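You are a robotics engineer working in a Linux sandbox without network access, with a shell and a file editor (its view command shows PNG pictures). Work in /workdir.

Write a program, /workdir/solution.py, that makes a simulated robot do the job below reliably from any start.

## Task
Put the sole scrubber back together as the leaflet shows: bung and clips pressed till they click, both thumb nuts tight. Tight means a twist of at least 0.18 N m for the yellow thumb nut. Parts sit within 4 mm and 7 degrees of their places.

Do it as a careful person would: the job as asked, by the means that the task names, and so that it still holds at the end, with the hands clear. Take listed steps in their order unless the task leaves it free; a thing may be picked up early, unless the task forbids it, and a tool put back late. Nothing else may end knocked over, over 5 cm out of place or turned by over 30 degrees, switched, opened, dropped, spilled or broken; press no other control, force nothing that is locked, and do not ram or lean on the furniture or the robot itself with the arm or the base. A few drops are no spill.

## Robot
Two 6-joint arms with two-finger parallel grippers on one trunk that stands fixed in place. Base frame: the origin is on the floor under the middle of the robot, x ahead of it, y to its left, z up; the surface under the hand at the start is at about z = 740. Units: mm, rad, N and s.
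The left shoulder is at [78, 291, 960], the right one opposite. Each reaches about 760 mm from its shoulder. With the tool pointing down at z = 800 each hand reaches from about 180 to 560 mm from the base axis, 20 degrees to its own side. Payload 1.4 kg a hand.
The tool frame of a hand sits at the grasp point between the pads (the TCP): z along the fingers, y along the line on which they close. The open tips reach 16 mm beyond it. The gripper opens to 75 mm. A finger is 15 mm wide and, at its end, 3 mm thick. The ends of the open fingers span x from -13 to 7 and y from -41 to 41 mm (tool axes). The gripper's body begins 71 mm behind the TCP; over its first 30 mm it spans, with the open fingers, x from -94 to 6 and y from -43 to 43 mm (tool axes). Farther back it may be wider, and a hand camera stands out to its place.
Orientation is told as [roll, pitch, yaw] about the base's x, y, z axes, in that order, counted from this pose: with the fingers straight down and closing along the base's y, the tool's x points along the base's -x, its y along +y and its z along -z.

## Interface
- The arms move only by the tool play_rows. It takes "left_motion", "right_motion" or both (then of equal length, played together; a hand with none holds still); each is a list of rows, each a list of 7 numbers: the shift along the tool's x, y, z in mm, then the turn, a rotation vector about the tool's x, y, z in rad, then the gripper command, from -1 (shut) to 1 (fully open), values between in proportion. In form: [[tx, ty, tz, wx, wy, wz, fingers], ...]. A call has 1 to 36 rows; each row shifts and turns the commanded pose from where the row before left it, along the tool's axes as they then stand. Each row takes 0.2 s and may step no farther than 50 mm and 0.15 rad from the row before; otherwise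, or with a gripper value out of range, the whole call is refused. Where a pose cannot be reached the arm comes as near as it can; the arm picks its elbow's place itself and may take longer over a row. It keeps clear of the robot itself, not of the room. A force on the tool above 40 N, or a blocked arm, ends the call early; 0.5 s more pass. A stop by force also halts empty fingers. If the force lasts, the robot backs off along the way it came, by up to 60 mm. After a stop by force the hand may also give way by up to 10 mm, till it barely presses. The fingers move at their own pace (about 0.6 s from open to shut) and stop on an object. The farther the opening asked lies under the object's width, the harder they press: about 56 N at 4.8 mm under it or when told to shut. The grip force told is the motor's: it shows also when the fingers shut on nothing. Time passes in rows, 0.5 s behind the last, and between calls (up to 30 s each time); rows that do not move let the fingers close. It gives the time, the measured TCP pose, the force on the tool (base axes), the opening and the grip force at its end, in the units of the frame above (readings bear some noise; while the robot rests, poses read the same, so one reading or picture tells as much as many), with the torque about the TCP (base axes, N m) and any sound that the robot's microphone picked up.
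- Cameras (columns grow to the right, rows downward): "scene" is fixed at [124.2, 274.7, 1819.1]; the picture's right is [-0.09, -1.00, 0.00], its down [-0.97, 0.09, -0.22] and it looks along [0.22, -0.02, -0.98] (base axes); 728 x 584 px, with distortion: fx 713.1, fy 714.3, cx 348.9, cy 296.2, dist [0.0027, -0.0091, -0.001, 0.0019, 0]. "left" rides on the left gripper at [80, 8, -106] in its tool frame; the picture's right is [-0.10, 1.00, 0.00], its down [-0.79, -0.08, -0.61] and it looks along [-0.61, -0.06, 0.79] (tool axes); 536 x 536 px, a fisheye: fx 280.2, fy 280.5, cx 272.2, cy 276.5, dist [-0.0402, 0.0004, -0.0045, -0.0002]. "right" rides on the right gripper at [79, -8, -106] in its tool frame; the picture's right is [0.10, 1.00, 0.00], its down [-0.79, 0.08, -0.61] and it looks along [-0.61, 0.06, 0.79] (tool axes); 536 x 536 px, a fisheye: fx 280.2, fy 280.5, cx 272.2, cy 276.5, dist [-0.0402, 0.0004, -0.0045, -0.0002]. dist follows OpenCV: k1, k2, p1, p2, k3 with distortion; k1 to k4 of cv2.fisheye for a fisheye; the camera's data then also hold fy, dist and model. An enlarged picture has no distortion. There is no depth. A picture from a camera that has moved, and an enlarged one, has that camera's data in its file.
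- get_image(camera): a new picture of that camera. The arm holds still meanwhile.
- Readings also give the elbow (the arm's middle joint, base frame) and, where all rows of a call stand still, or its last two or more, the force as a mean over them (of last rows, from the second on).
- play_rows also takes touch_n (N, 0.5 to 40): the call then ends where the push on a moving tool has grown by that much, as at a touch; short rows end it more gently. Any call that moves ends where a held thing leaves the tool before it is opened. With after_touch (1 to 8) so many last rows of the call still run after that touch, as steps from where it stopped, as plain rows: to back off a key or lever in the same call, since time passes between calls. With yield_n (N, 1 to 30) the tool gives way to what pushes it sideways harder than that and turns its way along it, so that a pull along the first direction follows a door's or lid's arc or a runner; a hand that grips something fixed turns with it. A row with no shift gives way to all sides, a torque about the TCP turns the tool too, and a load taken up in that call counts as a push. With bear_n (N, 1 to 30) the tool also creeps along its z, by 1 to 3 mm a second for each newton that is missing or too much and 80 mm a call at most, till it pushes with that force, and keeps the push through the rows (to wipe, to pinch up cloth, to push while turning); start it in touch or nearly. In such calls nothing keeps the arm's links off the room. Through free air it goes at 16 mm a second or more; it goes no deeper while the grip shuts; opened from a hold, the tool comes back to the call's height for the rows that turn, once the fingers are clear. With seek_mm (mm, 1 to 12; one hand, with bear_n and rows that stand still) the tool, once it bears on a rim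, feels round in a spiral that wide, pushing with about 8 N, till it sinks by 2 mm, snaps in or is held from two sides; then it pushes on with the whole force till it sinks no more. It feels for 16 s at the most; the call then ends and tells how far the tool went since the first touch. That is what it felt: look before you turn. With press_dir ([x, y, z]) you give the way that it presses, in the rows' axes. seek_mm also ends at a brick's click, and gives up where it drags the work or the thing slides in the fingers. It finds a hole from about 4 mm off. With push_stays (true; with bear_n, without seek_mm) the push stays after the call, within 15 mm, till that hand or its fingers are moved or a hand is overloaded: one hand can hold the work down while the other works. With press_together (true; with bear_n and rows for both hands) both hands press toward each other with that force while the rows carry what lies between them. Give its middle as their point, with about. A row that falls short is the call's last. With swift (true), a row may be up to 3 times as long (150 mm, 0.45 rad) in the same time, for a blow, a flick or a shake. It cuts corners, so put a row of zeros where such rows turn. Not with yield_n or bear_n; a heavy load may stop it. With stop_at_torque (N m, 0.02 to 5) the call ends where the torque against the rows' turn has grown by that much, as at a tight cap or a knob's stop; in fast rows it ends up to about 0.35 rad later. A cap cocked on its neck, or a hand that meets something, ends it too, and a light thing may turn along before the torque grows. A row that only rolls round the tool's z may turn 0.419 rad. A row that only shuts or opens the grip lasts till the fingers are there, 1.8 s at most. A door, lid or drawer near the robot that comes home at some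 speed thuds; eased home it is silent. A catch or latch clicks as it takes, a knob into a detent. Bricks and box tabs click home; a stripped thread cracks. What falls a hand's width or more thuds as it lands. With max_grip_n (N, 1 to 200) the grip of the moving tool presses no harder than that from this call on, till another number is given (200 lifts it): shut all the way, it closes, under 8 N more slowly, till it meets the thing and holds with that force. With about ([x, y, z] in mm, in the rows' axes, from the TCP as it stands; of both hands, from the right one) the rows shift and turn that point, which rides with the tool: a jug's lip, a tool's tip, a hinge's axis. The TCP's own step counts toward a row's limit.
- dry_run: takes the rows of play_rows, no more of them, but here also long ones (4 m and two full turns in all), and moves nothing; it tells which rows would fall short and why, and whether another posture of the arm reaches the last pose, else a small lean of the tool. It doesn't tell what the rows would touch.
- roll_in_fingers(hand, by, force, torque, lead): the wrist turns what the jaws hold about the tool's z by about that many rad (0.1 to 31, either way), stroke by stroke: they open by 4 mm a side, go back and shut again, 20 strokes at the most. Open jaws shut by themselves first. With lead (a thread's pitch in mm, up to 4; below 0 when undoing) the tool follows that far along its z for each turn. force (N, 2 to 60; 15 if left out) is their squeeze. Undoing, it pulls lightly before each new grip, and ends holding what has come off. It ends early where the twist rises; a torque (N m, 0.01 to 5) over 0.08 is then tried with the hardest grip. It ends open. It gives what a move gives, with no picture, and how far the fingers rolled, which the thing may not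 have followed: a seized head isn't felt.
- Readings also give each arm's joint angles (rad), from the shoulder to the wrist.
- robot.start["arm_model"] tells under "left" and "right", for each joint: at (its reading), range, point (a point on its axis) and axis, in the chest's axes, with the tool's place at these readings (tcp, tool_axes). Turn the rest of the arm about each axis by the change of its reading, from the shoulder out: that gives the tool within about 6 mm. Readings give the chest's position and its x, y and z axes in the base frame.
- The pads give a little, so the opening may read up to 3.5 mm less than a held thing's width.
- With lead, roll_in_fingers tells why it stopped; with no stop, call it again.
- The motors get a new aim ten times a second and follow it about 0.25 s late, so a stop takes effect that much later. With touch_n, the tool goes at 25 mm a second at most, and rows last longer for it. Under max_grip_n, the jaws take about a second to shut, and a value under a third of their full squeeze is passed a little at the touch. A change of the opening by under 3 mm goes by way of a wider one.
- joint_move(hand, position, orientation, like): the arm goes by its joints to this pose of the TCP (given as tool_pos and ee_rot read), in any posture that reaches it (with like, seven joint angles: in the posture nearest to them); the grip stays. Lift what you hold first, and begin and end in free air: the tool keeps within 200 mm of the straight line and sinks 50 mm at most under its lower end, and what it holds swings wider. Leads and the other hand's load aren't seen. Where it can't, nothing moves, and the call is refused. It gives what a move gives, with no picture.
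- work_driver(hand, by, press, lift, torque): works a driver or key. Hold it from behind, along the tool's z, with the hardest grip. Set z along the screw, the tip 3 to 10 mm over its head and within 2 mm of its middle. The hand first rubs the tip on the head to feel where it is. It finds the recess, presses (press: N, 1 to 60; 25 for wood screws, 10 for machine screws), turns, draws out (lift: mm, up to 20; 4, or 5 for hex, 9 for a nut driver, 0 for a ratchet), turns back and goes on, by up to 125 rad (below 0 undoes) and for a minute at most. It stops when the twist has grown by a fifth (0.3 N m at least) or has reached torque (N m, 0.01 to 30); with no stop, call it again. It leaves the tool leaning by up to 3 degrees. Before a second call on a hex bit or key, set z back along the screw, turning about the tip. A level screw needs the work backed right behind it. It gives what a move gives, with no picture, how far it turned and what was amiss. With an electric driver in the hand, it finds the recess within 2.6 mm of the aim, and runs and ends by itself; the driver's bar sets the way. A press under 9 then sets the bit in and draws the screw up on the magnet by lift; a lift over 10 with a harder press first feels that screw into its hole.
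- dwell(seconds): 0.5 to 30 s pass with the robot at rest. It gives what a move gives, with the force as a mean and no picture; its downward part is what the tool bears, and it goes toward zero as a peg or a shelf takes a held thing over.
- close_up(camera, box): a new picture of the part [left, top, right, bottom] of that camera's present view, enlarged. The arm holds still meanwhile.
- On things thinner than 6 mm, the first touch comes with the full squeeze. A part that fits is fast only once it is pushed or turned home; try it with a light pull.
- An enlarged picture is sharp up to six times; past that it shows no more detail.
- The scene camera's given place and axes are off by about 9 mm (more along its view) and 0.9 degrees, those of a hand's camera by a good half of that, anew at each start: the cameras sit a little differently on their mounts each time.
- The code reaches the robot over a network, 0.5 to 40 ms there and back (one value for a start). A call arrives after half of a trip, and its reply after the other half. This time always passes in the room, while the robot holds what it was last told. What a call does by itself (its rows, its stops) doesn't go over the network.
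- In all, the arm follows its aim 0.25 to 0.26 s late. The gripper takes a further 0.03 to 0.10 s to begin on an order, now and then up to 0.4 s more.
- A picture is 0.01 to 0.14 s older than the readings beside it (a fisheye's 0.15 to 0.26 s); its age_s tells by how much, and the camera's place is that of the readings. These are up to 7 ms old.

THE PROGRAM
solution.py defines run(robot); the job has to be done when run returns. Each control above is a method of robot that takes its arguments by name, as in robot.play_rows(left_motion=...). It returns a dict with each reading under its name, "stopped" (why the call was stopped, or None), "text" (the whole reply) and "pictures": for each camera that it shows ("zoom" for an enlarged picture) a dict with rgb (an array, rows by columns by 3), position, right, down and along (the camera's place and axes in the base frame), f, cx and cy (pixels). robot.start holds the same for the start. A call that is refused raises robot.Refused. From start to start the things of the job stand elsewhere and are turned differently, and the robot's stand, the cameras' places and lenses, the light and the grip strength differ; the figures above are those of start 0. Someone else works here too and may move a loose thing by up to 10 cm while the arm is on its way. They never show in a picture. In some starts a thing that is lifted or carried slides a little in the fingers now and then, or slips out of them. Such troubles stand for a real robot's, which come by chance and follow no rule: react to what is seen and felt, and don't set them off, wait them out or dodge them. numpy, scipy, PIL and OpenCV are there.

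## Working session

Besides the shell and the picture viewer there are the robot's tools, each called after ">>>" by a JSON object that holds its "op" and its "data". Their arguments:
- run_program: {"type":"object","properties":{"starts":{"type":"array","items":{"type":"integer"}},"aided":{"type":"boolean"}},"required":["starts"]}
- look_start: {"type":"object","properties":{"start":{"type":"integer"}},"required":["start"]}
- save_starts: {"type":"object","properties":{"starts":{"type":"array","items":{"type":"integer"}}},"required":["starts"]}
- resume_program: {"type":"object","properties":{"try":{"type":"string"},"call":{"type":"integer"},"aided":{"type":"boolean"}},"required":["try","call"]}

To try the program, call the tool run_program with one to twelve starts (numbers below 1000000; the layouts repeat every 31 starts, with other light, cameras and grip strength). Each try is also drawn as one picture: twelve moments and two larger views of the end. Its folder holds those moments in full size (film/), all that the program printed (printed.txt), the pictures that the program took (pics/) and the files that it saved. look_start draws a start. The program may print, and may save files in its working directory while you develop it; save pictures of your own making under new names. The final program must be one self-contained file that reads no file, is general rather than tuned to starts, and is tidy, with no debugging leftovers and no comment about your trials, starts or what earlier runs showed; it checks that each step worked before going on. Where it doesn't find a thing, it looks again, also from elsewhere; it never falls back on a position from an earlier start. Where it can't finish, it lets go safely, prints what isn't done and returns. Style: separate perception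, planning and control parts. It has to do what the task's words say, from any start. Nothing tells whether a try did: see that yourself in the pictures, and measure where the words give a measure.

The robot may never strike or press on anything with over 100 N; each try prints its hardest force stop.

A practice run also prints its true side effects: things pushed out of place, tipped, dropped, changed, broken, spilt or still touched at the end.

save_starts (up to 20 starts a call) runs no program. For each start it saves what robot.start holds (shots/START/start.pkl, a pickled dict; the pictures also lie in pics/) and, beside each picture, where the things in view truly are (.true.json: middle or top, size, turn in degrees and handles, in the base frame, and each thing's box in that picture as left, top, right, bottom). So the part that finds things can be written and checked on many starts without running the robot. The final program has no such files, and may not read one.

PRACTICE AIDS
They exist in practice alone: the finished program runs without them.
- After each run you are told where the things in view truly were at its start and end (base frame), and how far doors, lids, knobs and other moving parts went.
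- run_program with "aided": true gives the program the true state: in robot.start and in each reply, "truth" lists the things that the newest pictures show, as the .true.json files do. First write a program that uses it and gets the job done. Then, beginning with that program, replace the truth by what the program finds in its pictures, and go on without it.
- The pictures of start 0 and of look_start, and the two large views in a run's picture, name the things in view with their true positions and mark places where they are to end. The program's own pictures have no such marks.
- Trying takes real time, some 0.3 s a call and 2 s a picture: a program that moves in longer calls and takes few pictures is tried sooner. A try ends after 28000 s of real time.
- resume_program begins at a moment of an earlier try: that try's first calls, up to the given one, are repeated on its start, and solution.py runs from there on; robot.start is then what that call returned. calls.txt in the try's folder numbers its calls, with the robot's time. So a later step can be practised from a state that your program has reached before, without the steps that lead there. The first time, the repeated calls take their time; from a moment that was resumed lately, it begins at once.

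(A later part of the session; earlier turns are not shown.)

View /workdir/tmp/m.jpg

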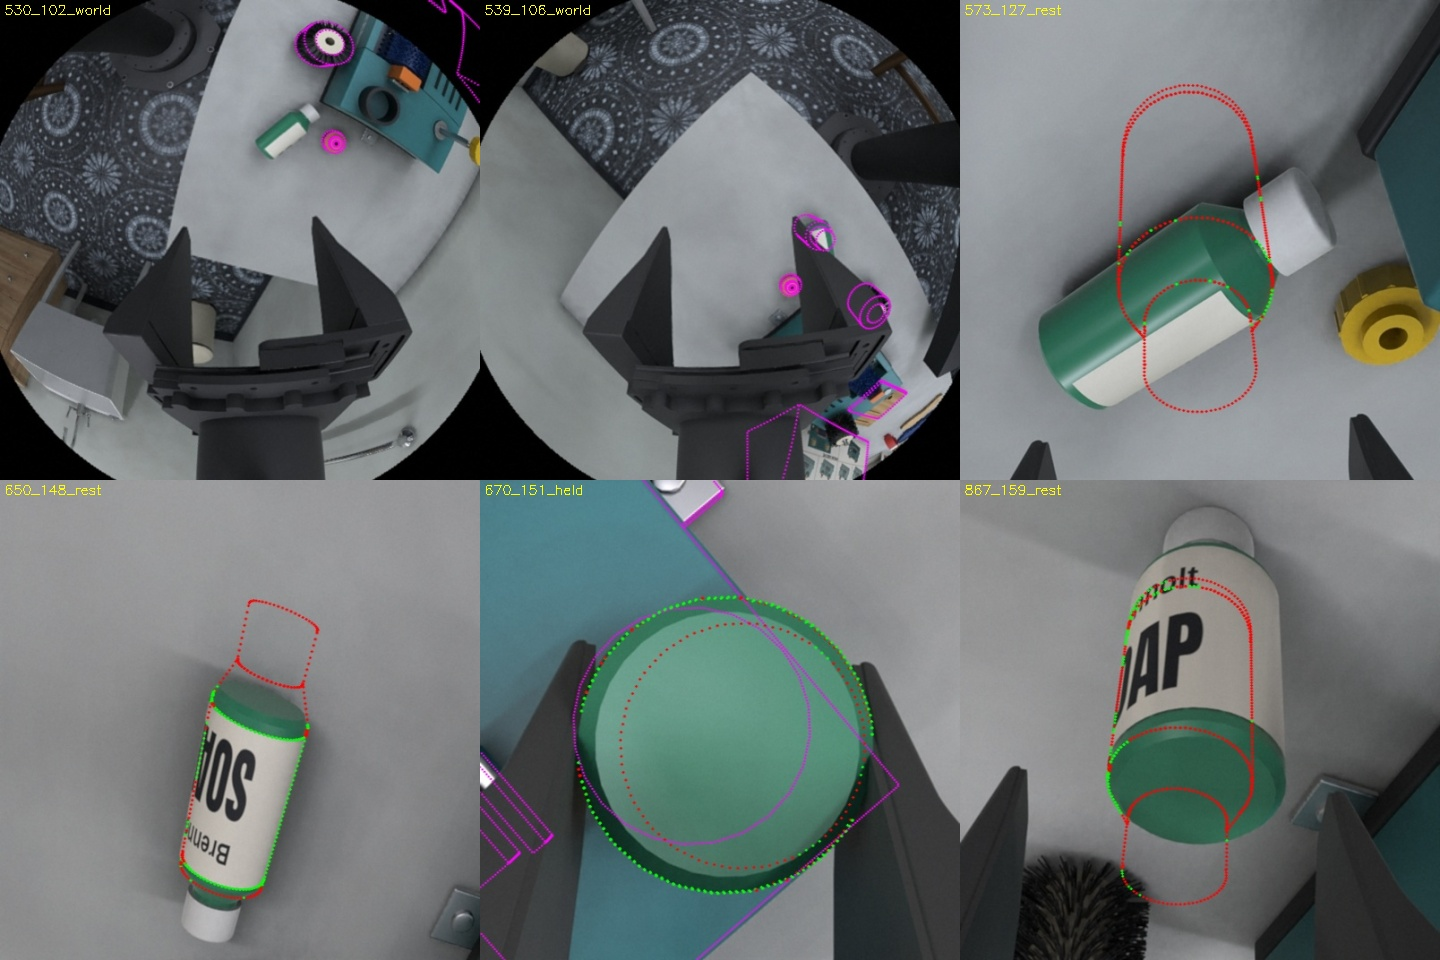

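```bash
cd /workdir; for s in 155 157 171 173 176 179 180 183 184; do W=130 ./ins.sh 022_start$s | sed 's/ done \([0-9.]*\) .*/ done \1/' | awk '{ if ($0 ~ /:$/) printf "%s ", $1; else printf "%s; ", $0 } END {print ""}' | sed 's/E([^)]*)/E/g; s/P3:[-0-9.]* / /g'; done; grep -a "route.*None" runs/022*/notes.txt | cut -c1-120 | head
```

```text
== 022_start155; 39 60 bung: E  P26:-2.2* done 0.97; 100 103 122 sieve: E  done 1.00; 164 187 brush: E E  done 0.76; 233 252 271 clip: setdown; 305 clip: E E E E E E E; 471 clip: setdown; 503 clip: E P3:-1.8* done 0.82; 539 brush: E  done 0.46; 581 608 nut: E  done 0.79; 644 667 690 bottle: E  done 0.79; 
== 022_start157; 40 59 62 bung: E  P26:-0.6* done 0.98; 100 sieve: E  done 1.00; 136 155 brush: E  done 0.74; 195 220 224 251 clip: E P3:-0.6* done 0.81; 293 299 303 307 311 315 319 clip: setdown; 349 clip: E P3:0.1* done 0.83; 394 brush: E  done 0.49; 436 459 463 nut: E  done 0.89; 503 566 569 614 659 700 788 835 882 925 972 1019 1065 1110 1152 1237 
== 022_start171; 39 64 bung: E  P26:-2.1* done 0.98; 106 sieve: E  done 1.00; 138 161 brush: E  P10:4.3 done 0.74; 197 brush: E  done 0.73; 235 256 277 281 clip: setdown; 309 clip: E P3:-0.6* done 0.84; 345 clip: setdown; 377 clip: setdown; 413 clip: E P3:-0* done 0.78; 451 brush: E  done 0.48; 489 510 nut: setdown; 546 nut: E  done 0.69; 582 603 bottle: E  done 0.62; 
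== 022_start173; 39 62 bung: E  P26:-4.6* done 0.97; 106 109 113 sieve: E  done 1.00; 149 170 brush: E  done 0.80; 214 235 256 clip: E P3:-0.7* done 0.84; 296 clip: setdown; 328 clip: setdown; 362 clip: E P3:-0.5* done 0.77; 400 brush: E  done 0.52; 444 467 471 nut: E E  done 0.85; 527 588 597 644 bottle: E E E E E E E E(-0.2,0; 863 916 925 958 975 1027 1039 1090 1125 1177 1215 
== 022_start176; 39 62 bung: E  P26:-1.6* done 0.97; 98 117 sieve: E  done 1.00; 153 brush: E E E E E  done 0.77; 253 274 297 clip: E P3:-0.1* done 0.73; 334 clip: E P3:-2* done 0.74; 376 401 brush: E  done 0.50; 433 458 464 nut: E E  done 0.75; 518 543 bottle: E  done 0.82; 
== 022_start179; 39 60 64 bung: setdown; 98 bung: setdown; 134 bung: E  P26:-2.7* done 0.97; 172 175 194 sieve: E  done 1.00; 228 247 brush: E E  done 0.71; 299 322 343 clip: E P3:0.3* done 0.83; 381 clip: E P3:-0.6* done 0.82; 421 brush: E  P10:17.8 E  P10:18.2 E  P10:18.4 STOP:the forc; 534 brush: E  done 0.53; 578 607 611 nut: E  done 0.91; 649 bottle: STOP:the held thing; 673 bottle: E  done 0.78; 
== 022_start180; 39 66 bung: E  P26:-4.9* done 0.96; 104 sieve: E  done 1.00; 144 169 brush: E  done 0.70; 205 226 291 clip: setdown; 332 336 clip: E P3:-1* done 0.83; 372 clip: setdown; 407 clip: setdown; 439 clip: E  P12:-2.2* done 0.78; 483 brush: E  done 0.47; 529 556 nut: E  done 0.84; 592 659 670 718 770 bottle: setdown; 807 bottle: E  done 0.74; 
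== 022_start183; 39 62 bung: E  P26:-4.2* done 0.97; 100 sieve: E  done 1.00; 134 159 brush: E  done 0.74; 197 218 239 clip: E P3:0.5* done 0.76; 275 clip: setdown; 309 clip: E P3:-1.3* done 0.77; 355 brush: E E  P10:-6.9 done 0.55; 409 432 nut: E E  done 0.73; 484 512 536 582 627 652 657 704 755 bottle: setdown; 792 840 bottle: E  done 0.66; 
== 022_start184; 39 62 66 bung: setdown; 96 bung: setdown; 128 bung: E  P26:-2.2* done 0.95; 170 sieve: E  done 1.00; 208 brush: E E  done 0.77; 264 283 288 292 321 clip: E P3:-0.4* POP done 0.83; 367 clip: POP E E P3:0.3* done 0.81; 417 clip: setdown; 455 clip: E  P12:-3.9* done 0.82; 502 531 brush: STOP:the held thing; 601 brush: E E  P10:45.4 E E  P10:45.3 E E  done 0.52; 840 865 871 nut: E  done 0.79; 903 966 1022 1072 1093 1129 1186 1235 1279 1330 1359 1407 1441 1446 1496 1549 
runs/022_start170/notes.txt:[ 309  719s] route right None 0 [0.95 0.95]
runs/022_start170/notes.txt:[ 312  728s] route right None 0 [0.95 0.95]
```

```bash
cd /workdir; ls; wc -l src/*; cat build.py; cat fn.sh
```

```text
__pycache__
ba.py
build.py
bundle.py
chk.py
ck
dev.py
ed1.py
ed2.py
ed3.py
exp
fn.sh
ins.sh
mkck.py
mont.py
notes.txt
nv.sh
nw.sh
pics
pl.sh
runs
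shots
solution.py
src
start0
sub.py
t1.py
t10.py
t11.py
t12.py
t13.py
t14.py
t15.py
t16.py
t17.py
t18.py
t19.py
t2.py
t20.py
t21.py
t22.py
t23.py
t24.py
t25.py
t26.py
t27.py
t28.py
t29.py
t3.py
t30.py
t31.py
t32.py
t33.py
t34.py
t35.py
t36.py
t37.py
t38.py
t39.py
t4.py
t40.py
t41.py
t42.py
t43.py
t44.py
t45.py
t46.py
t47.py
t48.py
t49.py
t5.py
t50.py
t51.py
t52.py
t53.py
t54.py
t55.py
t56.py
t57.py
t58.py
t59.py
t6.py
t60.py
t61.py
t62.py
t63.py
t64.py
t65.py
t66.py
t67.py
t68.py
t69.py
t7.py
t70.py
t71.py
t72.py
t73.py
t74.py
t75.py
t76.py
t77.py
t78.py
t79.py
t8.py
t80.py
t81.py
t82.py
t83.py
t84.py
t85.py
t86.py
t87.py
t88.py
t9.py
tmp
viz.py
   177 src/a_geom.py
    88 src/b_arm.py
    96 src/c_solids.py
   359 src/e_track.py
   224 src/f_models.py
   133 src/g_calib.py
   304 src/h_find.py
   638 src/p_plan.py
   232 src/r_control.py
   179 src/s_survey.py
   222 src/t_handle.py
    78 src/u_nuts.py
   109 src/z_main.py
  2839 total
"""build.py [exp/main.py]: development build with harness;  build.py final: the plain program."""
import sys,glob,os,re
head=open('/workdir/src/0_head.py').read() if os.path.exists('/workdir/src/0_head.py') else ''
text=head+''.join(open(f).read() for f in sorted(glob.glob('/workdir/src/[a-x]_*.py')))
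if sys.argv[1:]==['final']:
    text=''.join(l for l in (text+open('/workdir/src/z_main.py').read()).splitlines(True) if not l.rstrip().endswith('#DEV'))
else:
    if os.path.exists('/workdir/src/z_main.py'): text+=open('/workdir/src/z_main.py').read()
    text+=open('/workdir/exp/harness.py').read()
    text+=open(sys.argv[1]).read() if len(sys.argv)>1 else '\n\nrun = harnessed(run)\n'
open('/workdir/solution.py','w').write(text)
f () { grep -a "PLAN\|STOPPED\|RECOVER\|gripped\|rest \|held \|SHORT\|study\|shoved\|set down\|search\|TRUE\|DROPPED\|lean \|GAVE\|route.*None" runs/$1/notes.txt | awk -v a=$2 -v b=$3 '{ if (match($0,/^\[ *[0-9]+/)) c=substr($0,2,RLENGTH-1)+0; if (c>=a && c<=b) print }' | sed -E -e 's/^\[ *([0-9]+) +[0-9]+s\]/\1/; s/np.float(64|32)//g; s/  */ /g; s/(\.[0-9])[0-9]/\1/g; s/drain |axle |side |thumb |soap |amount //g' | cut -c1-${4:-150}; }
g () { f $1 $2 $3 ${4:-150} | grep -av "study\|  *lean \|TRUE\|search"; }
```

```bash
cd /workdir; cat src/a_geom.py src/c_solids.py src/f_models.py
```

```text
import contextlib
import dataclasses
import functools
import itertools
import math
import re
from dataclasses import dataclass

import cv2
import numpy as np
from scipy import ndimage
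from scipy.linalg import block_diag
from scipy.spatial import ConvexHull, KDTree
from scipy.spatial.transform import Rotation

# =============================================================================
# Geometry
# =============================================================================

UP = np.array([0.0, 0.0, 1.0])
TOOL_DOWN = np.diag([-1.0, 1.0, -1.0])
HANDS = ("left", "right")


def vec(*values):
    return np.array(values, float)


def unit(v):
    return v / np.linalg.norm(v, axis=-1, keepdims=True)


def wrap(angle, period=2 * math.pi):
    return (angle + period / 2) % period - period / 2


def turn(rotvec):
    return cv2.Rodrigues(np.asarray(rotvec, float))[0]


def turn_z(angle):
    c, s = math.cos(angle), math.sin(angle)
    return np.array([[c, -s, 0.0], [s, c, 0.0], [0.0, 0.0, 1.0]])


def rotvec_of(R):
    return Rotation.from_matrix(R).as_rotvec()


class Pose:
    """A rigid placement: `a @ b` chains two, `pose(points)` maps points."""

    def __init__(self, R=None, p=None):
        self.R = np.eye(3) if R is None else np.asarray(R, float)
        self.p = np.zeros(3) if p is None else np.asarray(p, float)

    def __matmul__(self, other):
        return Pose(self.R @ other.R, self.R @ other.p + self.p)

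    def __call__(self, points):
        return np.asarray(points, float) @ self.R.T + self.p

    def inv(self):
        return Pose(self.R.T, -self.R.T @ self.p)

    def shifted(self, step):
        return Pose(self.R, self.p + step)

    def turned(self, rotvec, about=None):
        """Turned in the outer frame about a point (its own origin by default)."""
        about = self.p if about is None else about
        R = turn(rotvec)
        return Pose(R @ self.R, about + R @ (self.p - about))

    def toward(self, other, share):
        R = self.R @ turn(share * rotvec_of(self.R.T @ other.R))
        return Pose(R, self.p + share * (other.p - self.p))

    def gap(self, other):
        """Distance and angle to another pose."""
        return np.linalg.norm(other.p - self.p), np.linalg.norm(rotvec_of(self.R.T @ other.R))

    @property
    def yaw(self):
        return math.atan2(self.R[1, 0], self.R[0, 0])

    @property
    def lean(self):
        return math.acos(np.clip(self.R[2, 2], -1, 1))

    @property
    def twist(self):
        return np.concatenate([rotvec_of(self.R), self.p])

    def nudged(self, twist):
        return self @ Pose(turn(twist[:3]), twist[3:])


def upright(x, y, z, yaw=0.0):
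    return Pose(turn_z(yaw), (x, y, z))


def tool_pose(position, yaw, tilt=0.0):
    """A tool that points down; a tilt above zero lowers its camera and points the fingers along the yaw."""
    return Pose(turn_z(yaw) @ turn((0, -tilt, 0)) @ TOOL_DOWN, position)


def grid(*ticks):
    return np.stack(np.meshgrid(*ticks, indexing="ij"), -1).reshape(-1, len(ticks)).astype(float)


def both_ways(reach, step):
    return np.arange(-round(reach / step), round(reach / step) + 1) * step


class View:
    """A picture with its lens; `pose` takes camera axes (right, down, along) to the world."""

    def __init__(self, picture):
        self.rgb = np.ascontiguousarray(picture["rgb"], np.uint8)
        self.size = self.rgb.shape[1], self.rgb.shape[0]
        self.focal = vec(picture["f"], picture.get("fy", picture["f"]))
        self.centre = vec(picture["cx"], picture["cy"])
        self.dist = np.asarray(picture.get("dist", np.zeros(5)), float)
        self.fisheye = picture.get("model") == "fisheye"
        u, _, vt = np.linalg.svd(np.array([picture["right"], picture["down"], picture["along"]], float).T)
        self.pose = Pose(u @ vt, picture["position"])

    def pixels_of(self, local):
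        """Pixels of points in camera axes."""
        x, y, z = np.moveaxis(np.asarray(local, float), -1, 0)
        if self.fisheye:
            r = np.hypot(x, y) + 1e-9
            angle = np.minimum(np.arctan2(r, z), 1.5)
            a2 = angle * angle
            k = self.dist
            scale = angle * (1 + a2 * (k[0] + a2 * (k[1] + a2 * (k[2] + a2 * k[3])))) / r
            flat = np.stack([x * scale, y * scale], -1)
        else:
            z = np.maximum(z, 1e-3)
            x, y = np.clip(x / z, -3, 3), np.clip(y / z, -3, 3)
            r2 = np.minimum(x * x + y * y, 1.0)
            k1, k2, p1, p2, k3 = self.dist
            radial = 1 + r2 * (k1 + r2 * (k2 + r2 * k3))
            flat = np.stack([x * radial + 2 * p1 * x * y + p2 * (r2 + 2 * x * x),
                             y * radial + p1 * (r2 + 2 * y * y) + 2 * p2 * x * y], -1)
        return flat * self.focal + self.centre

    def rays_of(self, pixels):
        """Unit rays of pixels, in camera axes."""
        flat = (np.asarray(pixels, float) - self.centre) / self.focal
        if self.fisheye:
            r = np.linalg.norm(flat, axis=-1, keepdims=True) + 1e-9
            angle, k = r.copy(), self.dist
            for _ in range(8):
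                a2 = np.minimum(angle * angle, 2.2)
                angle = r / (1 + a2 * (k[0] + a2 * (k[1] + a2 * (k[2] + a2 * k[3]))))
            return np.concatenate([flat / r * np.sin(angle), np.cos(angle)], -1)
        ray = np.concatenate([flat, np.ones_like(flat[..., :1])], -1)
        if self.dist.any():
            for _ in range(4):
                ray[..., :2] += flat - (self.pixels_of(ray) - self.centre) / self.focal
        return unit(ray)

    def project(self, points):
        return self.pixels_of(self.pose.inv()(points))

    def on_level(self, pixels, z):
        """World points where the rays of pixels meet the level z."""
        rays = self.rays_of(pixels) @ self.pose.R.T
        return self.pose.p + rays * ((z - self.pose.p[2]) / np.minimum(rays[..., 2:], -1e-3))

    def inside(self, pixels, margin=2.0):
        ok = np.all((pixels >= margin) & (pixels <= np.subtract(self.size, 1 + margin)), axis=-1)
        if self.fisheye:
            ok &= np.linalg.norm((pixels - self.centre) / self.focal, axis=-1) < 0.98
        return ok


class Solid:
    """A convex body whose outline is ragged by `fuzz` mm.

    `top` and `side` tell how strongly its level faces and its others show the colour looked for (nan: unknown).
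    """

    def __init__(self, corners, top=math.nan, side=math.nan, fuzz=0.0):
        self.corners = np.asarray(corners, float)
        self.top, self.side, self.fuzz = top, side, fuzz
        hull = ConvexHull(self.corners)
        self.planes = hull.equations[np.unique(hull.equations.round(4), axis=0, return_index=True)[1]]
        self.middle = (self.corners.min(0) + self.corners.max(0)) / 2
        self.radius = np.linalg.norm(self.corners - self.middle, axis=1).max()
        face, slot = np.nonzero(hull.neighbors > np.arange(len(hull.neighbors))[:, None])
        sides = np.stack([hull.equations[face, :3], hull.equations[hull.neighbors[face, slot], :3]], 1)
        ends = np.stack([hull.simplices[face, (slot + 1) % 3], hull.simplices[face, (slot + 2) % 3]], 1)
        bent = np.sum(sides[:, 0] * sides[:, 1], axis=1) < 0.9999
        self.ends, self.sides = self.corners[ends[bent]], sides[bent]
        self.triangles = self.corners[hull.simplices]

    def placed(self, pose):
        return Solid(pose(self.corners), self.top, self.side, self.fuzz)

    def skin(self, spacing):
        """Points all over the surface, corners first."""
        count = math.ceil(4 * self.radius / spacing)
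        shares = grid(range(count + 1), range(count + 1)) / count
        shares = np.column_stack([shares, 1 - shares.sum(axis=1)])
        points = np.vstack([self.corners, (shares[shares[:, 2] > -1e-9] @ self.triangles).reshape(-1, 3)])
        return points[np.unique(np.round(points / spacing), axis=0, return_index=True)[1]]

    def depth(self, points):
        """Roughly the distance of points from the body, below zero inside it."""
        return (points @ self.planes[:, :3].T + self.planes[:, 3]).max(axis=-1)

    def hit(self, eye, rays, swell=0.0):
        """How far each ray goes before it enters the body (inf if never), and whether through a level face."""
        reach, on_top = np.full(len(rays), np.inf), np.zeros(len(rays), bool)
        to_middle = self.middle - eye
        near = np.nonzero(to_middle @ to_middle - (rays @ to_middle) ** 2 < (self.radius + 2 * swell) ** 2)[0]
        slope = rays[near] @ self.planes[:, :3].T + 1e-12
        at = -(self.planes[:, :3] @ eye + self.planes[:, 3] - swell) / slope
        entries = np.where(slope < 0, at, -np.inf)
        first = entries.max(axis=1)
        struck = (first > 0) & (first <= np.where(slope > 0, at, np.inf).min(axis=1))
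        reach[near[struck]] = first[struck]
        on_top[near] = np.abs(self.planes[entries.argmax(axis=1), 2]) > 0.6
        return reach, on_top

    def outline(self, eye, spacing):
        """Points, directions and lengths of the pieces of crease and silhouette that face the eye."""
        facing = np.einsum("ekj,ej->ek", self.sides, eye - self.ends[:, 0]) > 0
        crease = np.sum(self.sides[:, 0] * self.sides[:, 1], axis=1) < 0.85
        ends = self.ends[(facing[:, 0] != facing[:, 1]) | (crease & facing[:, 0])]
        span = ends[:, 1] - ends[:, 0]
        length = np.linalg.norm(span, axis=1)
        counts = np.maximum(np.round(length / spacing).astype(int), 1)
        edge = np.repeat(np.arange(len(ends)), counts)
        share = (np.arange(len(edge)) - np.repeat(np.cumsum(counts) - counts, counts) + 0.5) / counts[edge]
        return ends[edge, 0] + share[:, None] * span[edge], unit(span[edge]), (length / counts)[edge]


def block(x, y, z, *shades):
    return Solid([(a, b, c) for a in x for b in y for c in z], *shades)


def rounded(x, y, z, radius, *shades):
    insets = radius * np.vstack([1 - np.eye(3), 0.29 + 0.71 * np.eye(3)])
    return Solid(np.vstack([block(*np.add((x, y, z), np.outer(inset, (1, -1)))).corners for inset in insets]), *shades)


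def ring_points(radius, z, centre=(0.0, 0.0), count=24):
    angles = np.arange(count) * 2 * math.pi / count
    radius = radius * 2 / (1 + math.cos(math.pi / count))
    return np.stack([centre[0] + radius * np.cos(angles), centre[1] + radius * np.sin(angles), np.full(count, z)], 1)


def drum(radius, z, *shades, centre=(0.0, 0.0), top_radius=None):
    return Solid(np.vstack([ring_points(radius, z[0], centre), ring_points(top_radius or radius, z[1], centre)]), *shades)


def shaft(radius, x, *shades):
    return Solid(np.vstack([ring_points(radius, x[0]), ring_points(radius, x[1])])[:, ::-1], *shades)


def cast(solids, eye, rays, swell=0.0):
    """Distance to the first solid along each ray, and that face's shade (0 where there is none)."""
    reach, shade = np.full(len(rays), np.inf), np.zeros(len(rays))
    for solid in solids:
        at, on_top = solid.hit(eye, rays, swell)
        nearer = at < reach
        reach[nearer] = at[nearer]
        shade[nearer] = np.where(on_top[nearer], solid.top, solid.side)
    return reach, shade


# =============================================================================
# What the things look like
#
# The work frame lies in the middle of the scrubber's top face, with x toward the soap ring and y toward the studs.
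# A part's frame lies in the middle of its underside, the roller's in the middle of its axle.
# =============================================================================


@dataclass(frozen=True)
class Colour:
    """A hue in degrees with its width and usual chroma.

    Without a hue it is darkness below the brightness `strength`, with chroma counting `width` times as brightness.
    """
    hue: float
    width: float
    strength: float


RED, ORANGE, YELLOW = Colour(3, 10, 0.75), Colour(21, 7, 0.85), Colour(45, 7, 0.85)
GREEN, TEAL, BLUE = Colour(155, 12, 0.3), Colour(186, 18, 0.38), Colour(223, 14, 0.25)
WOOD = Colour(33, 7, 0.5)
DARK, BLACK, DULL = Colour(None, 0, 0.75), Colour(None, 1.5, 0.75), Colour(None, 0, 1.6)
ANY = math.nan

TABLE = -72.0
TABLE_HEIGHT = 740.0
BOARD_TOP = TABLE + 9
WELL_Y = -39.0
STUDS = ((-85.0, 50.25), (85.0, 50.25))
STUD_TOP = 72.0
THREAD_LENGTH = 7.0
RING = (113.05, -51.55)
BUTTON = (-113.05, -54.65)
WIDE_OPEN = 75.0

# A finger from tip to root: tool z, x of its back edge, and its inner and outer face's distance from the pad.
FINGER = ((16, -6, 0, 2.5), (0, -20, 0.6, 4.8), (-13, -32, 1, 7.7), (-32, -55, 4, 15), (-45, -80, 5.4, 20.7))
ROLL_AXIS = vec(-44, 0, 0)
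PAD = vec(0, 0, 9)


@functools.lru_cache(maxsize=None)
def finger_solids(opening):
    return [Solid([(x, side * (opening / 2 + y), z) for z, back, *faces in pair for x in (7, back) for y in faces], 1, 1)
            for side in (-1, 1) for pair in zip(FINGER, FINGER[1:])]


@functools.lru_cache(maxsize=None)
def palm_solids(opening):
    carriers = [block((-98, 9), (side * (opening / 2 - 1), side * (opening / 2 + 29)), (-58, -45)) for side in (-1, 1)]
    return carriers + [block((-96, 8), (-45, 45), (-86, -57)), drum(29, (-200, -86), centre=ROLL_AXIS[:2])]


def gripper_solids(opening):
    return finger_solids(round(opening)) + palm_solids(round(opening))


LEFT_CAMERA = [block(*[(-12, 12)] * 3).placed(Pose(turn((0, -0.66, 0)), (88, 8, -118))), block((-15, 80), (-7, 13), (-128, -112))]
ROLL_MOTOR = block((-141, -70), (-30, 30), (-205, -135))
TRUNK = [block((-75, 152), (-428, 428), (800, 852))] + [drum(48, (852, 1010), centre=(60, y)) for y in (-300, 300)]


def housing(*shades):
    return [block((-137.6, -56), (-87.8, 87.8), (-60, -0.55), *shades),
            block((56, 137.6), (-87.8, 87.8), (-60, -0.55), *shades),
            block((-56, 56), (-87.8, -77.75), (-60, -0.55), *shades),
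            block((-56, 56), (0.4, 87.8), (-60, -0.55), *shades)]


SCRUBBER = Shape(TEAL, [
    *housing(1, 0.55),
    block((-138.6, 138.6), (-88.8, 88.8), (TABLE, -60), 0, 0),
    block((-56, 56), (-77.75, 0.4), (-60, -26)),
    *(block((-39.7, 39.7), (y - 2.05, y + 2.05), (0, 1.7), 0, 0) for y in 17.05 + 16 * np.arange(4)),
    drum(8.7, (0, 4.1), 0, 0, centre=BUTTON),
    drum(21.2, (0, 20.2), 0, 0, centre=RING),
    drum(17.2, (19.2, 20.5), centre=RING),
    *(drum(13.1, (0, 4), 0, ANY, centre=stud) for stud in STUDS),
    *(drum(6, (0, 76), centre=stud) for stud in STUDS),
    *(block((side * 58, side * 82), (-51, -25), (0, 22)) for side in (-1, 1))])

SCRUBBER_BODY = [
    *housing(),
    block((-139, 139), (-89, 89), (TABLE, -52)),
    block((-160, 160), (-13, 13), (TABLE, TABLE + 7)),
    block((-40, 40), (15, 67), (0, 2)),
    drum(12, (0, 7), centre=BUTTON),
    drum(21.2, (0, 20.2), centre=RING),
    *(drum(13.1, (0, 4), centre=stud) for stud in STUDS),
    *(drum(4.75, (0, STUD_TOP), centre=stud) for stud in STUDS),
    *(block((side * x[0], side * x[1]), (WELL_Y - y, WELL_Y + y), z) for side in (-1, 1)
      for x, y, z in (((50, 56), 39, (-52, -35)), ((60, 72), 10, (0, 18)), ((76, 79), 11.5, (0, 15))))]

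# The leaflet's frame lies under the middle of its lower edge. Each drawing: middle, half size and darkness.
SHEET = Pose(turn((math.radians(69), 0, 0)), (0, 3, 8))
DRAWINGS = ((-152, 221, 40, 26, 1), (-51, 216, 49, 27, 0.6), (50, 216, 46, 27, 0.6), (151, 214, 36, 24, 0.7),
            (-151, 127, 36, 24, 0.6), (-50, 124, 32, 21, 0.6), (50, 124, 32, 21, 0.6), (151, 126, 36, 23, 0.6),
            (-100, 47, 43, 28, 1), (102, 45, 53, 33, 1), (-80, 278, 118, 9, 0.6))
LEAFLET_BODY = Solid([(x, y, z) for x in (-214, 214) for y, z in ((-2, 0), (106, 290), (147, 290), (147, 0))])

# The scrubber is screwed to its table, which stands against a wall with a rail.
TABLE_TOP = (-520, 432), (-222, 280)
WALL = [block((-1500, 1500), (280, 500), (TABLE, 1200)), block((-1500, 1500), (195, 280), (260, 340))]

ON_SIDE = turn((0, math.pi / 2, 0))
ON_BACK = turn((math.pi / 2, 0, 0))
ON_HEAD = turn((math.pi, 0, 0))
ROUND = [turn_z(angle) for angle in np.arange(24) * math.pi / 12]
TWO_WAYS = [np.eye(3), turn_z(math.pi)]


@dataclass(eq=False)
class Hold:
    """A way to grip a part: the tool's yaw on it, its width there, and the face that the pads can take.

    The face is a span across and a span of height. The fingertips go down to `tips`; without that, the hold is only
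    good for fetching the part.
    """
    yaw: float
    width: float
    across: tuple
    height: tuple
    tips: float = None
    cost: float = 0.0


@dataclass(eq=False)
class Kind:
    """A sort of thing: its looks and body, the turns that leave it alike, the ways it can rest, and its seats.

    It first meets the scrubber at `entry` above a seat, finds its opening if it is off by less than `play` along x
    and y, and may be pressed on with growing `forces` once it is lower than `inside`.
    """
    name: str
    shape: Shape
    body: list
    alike: list
    rests: list
    holds: tuple = ()
    seats: tuple = ()
    entry: float = 0.0
    inside: float = 0.0
    play: tuple = (1.0, 1.0)
    forces: tuple = (10,)
    clicks: bool = False

    def __post_init__(self):
        self.corners = np.vstack([solid.corners for solid in self.body])
        self.skin = np.vstack([solid.skin(6) for solid in self.body])
        self.middle = (self.corners.min(axis=0) + self.corners.max(axis=0)) / 2
        self.telling = vec(1, 1, 0) if self.alike is ROUND else vec(0, 1, 1) if len(self.alike) > 2 else np.ones(3)

    def resting(self, R, x, y, level):
        """Its pose when turned by R, with its middle over x, y and its lowest point on a level."""
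        middle = R @ self.middle
        return Pose(R, (x - middle[0], y - middle[1], level - (self.corners @ R[2]).min()))

    def tumbled(self, pose):
        """By how many quarter turns a pose is off standing."""
        return round(2 * pose.lean / math.pi) if len(self.rests) > 1 else 0

    def gap(self, pose, other):
        """Distance and angle between two near poses, leaving out any spin that doesn't show."""
        angles = rotvec_of(pose.R.T @ other.R) * self.telling
        return np.linalg.norm(pose(self.middle) - other(self.middle)), np.linalg.norm(angles)


def bung():
    solids = [drum(11, (6.8, 20.8), 1, 0.6), drum(11, (20.8, 22), 1, 0.7, top_radius=9.7), drum(6.5, (0, 6.8), 0.6, 0.6)]
    return Kind("drain bung", Shape(RED, solids, True), solids, ROUND, [np.eye(3), ON_SIDE, ON_HEAD],
                holds=(Hold(0, 22, (0, 0), (8, 21), 11),), seats=(upright(0, WELL_Y, -59),), entry=7, inside=12, play=(1, 1), forces=(26, 32), clicks=True)


def sieve():
    solids = [block((-55, 55), (-38, 38), (0, 2)), block((-3, 3), (-15, 15), (2, 16))]
    dots = grid([-5, -4, -3, -2, -1, 1, 2, 3, 4, 5], range(-3, 4), [0]) * 9.17 + (0, 0, 2)
    return Kind("sieve", Dots(DULL, solids, dots, 2.3), solids, TWO_WAYS, [np.eye(3)],
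                holds=(Hold(math.pi / 2, 6, (-11, 11), (3, 15), 5),), seats=(upright(0, WELL_Y, -35),), entry=35, inside=29, play=(2.5, 2.5))


def roller():
    bristles = Solid(np.vstack([shaft(23.6, (-46, 46)).corners, shaft(21, (-50, 50)).corners]), 1, 1, fuzz=1.0)
    solids = [bristles, shaft(14, (-51, 51), 1, 1), shaft(4, (-74, -51), 0, 0), shaft(4, (51, 74), 0, 0)]
    alike = [flip @ turn((angle, 0, 0)) for flip in TWO_WAYS for angle in np.arange(24) * math.pi / 12]
    return Kind("roller brush", Shape(BLUE, solids, True), [shaft(23, (-50.5, 50.5)), shaft(4, (-74.5, 74.5))], alike, [np.eye(3)],
                holds=(Hold(0, 47, (-40, 40), (0, 0), -8), Hold(0, 8, (54, 70), (0, 0), cost=0.5)), seats=(upright(0, WELL_Y, 8),), entry=14, inside=8, play=(1.5, 1.8))


def clip():
    bridge = (-8.6, 8.6), (-14, 14), (18.4, 27.1)
    legs = [block((-8.5, 8.5), (side * 10.15, side * 13.9), (0, 19.6), 0.7, 0.8) for side in (-1, 1)]
    return Kind("axle clip", Shape(ORANGE, [rounded(*bridge, 1.25, 1, 0.8), *legs], True), [block(*bridge), *legs], TWO_WAYS,
                [np.eye(3), ON_SIDE, ON_BACK, ON_HEAD],
                holds=(Hold(0, 28, (-4, 4), (3, 25), 11), Hold(math.pi / 2, 17, (-7, 7), (19, 26), 17.5, 0.3)),
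                seats=(upright(-66, WELL_Y, 0), upright(66, WELL_Y, 0)), entry=18, inside=11, play=(3, 0.9), forces=(12, 24, 32), clicks=True)


def brush():
    bristles = Solid(np.vstack([drum(27.8, (7, 48)).corners, drum(25, (3, 52)).corners]), 1, 1, fuzz=1.0)
    solids = [drum(16, (50, 55), 0, 0.5), drum(5.25, (54.5, 55.05), 0.6, 0.6), bristles]
    return Kind("side brush", Shape(BLACK, solids, edge_colour=DULL), [drum(28, (3, 52)), drum(16, (0, 55))], ROUND,
                [np.eye(3), ON_SIDE],
                holds=(Hold(0, 55, (0, 0), (12, 45), 28), Hold(0, 55, (0, 0), (12, 45), 14, 0.1)), seats=tuple(upright(*stud, 4) for stud in STUDS),
                entry=68, inside=61, play=(1.2, 1.2))


def nut():
    solids = [drum(15, (5, 16), 1, 0.6), drum(4.3, (-0.05, 16.05), 0.25, 0.25), drum(9, (0, 5), 0.6, 0.6)]
    return Kind("thumb nut", Shape(YELLOW, solids, True), solids, ROUND, [np.eye(3), ON_SIDE, ON_HEAD],
                holds=(Hold(0, 30, (0, 0), (6, 15), 4.5),), seats=tuple(upright(*stud, 66) for stud in STUDS), entry=6, inside=3.5, play=(0.8, 0.8))


def bottle():
    solids = [drum(17, (0, 3.6), 0.7, 0.7), drum(17.1, (3.6, 57.2), 0.3, 0.3), drum(17, (57.2, 59), 1, 1),
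              drum(17, (59, 70.2), 1, 1, top_radius=11.3), drum(11.3, (70.2, 85), 0.3, 0.3)]
    return Kind("soap bottle", Shape(GREEN, solids, True), [drum(17, (0, 62)), drum(11.3, (62, 85))], ROUND,
                [np.eye(3), ON_SIDE], holds=(Hold(0, 34, (0, 0), (15, 56), 38), Hold(0, 22.5, (0, 0), (71, 84), 70, 0.3)), seats=(upright(*RING, 0),),
                entry=20, inside=14, play=(1, 1))


STEPS = BUNG, SIEVE, ROLLER, CLIP, BRUSH, NUT, BOTTLE = bung(), sieve(), roller(), clip(), brush(), nut(), bottle()
```

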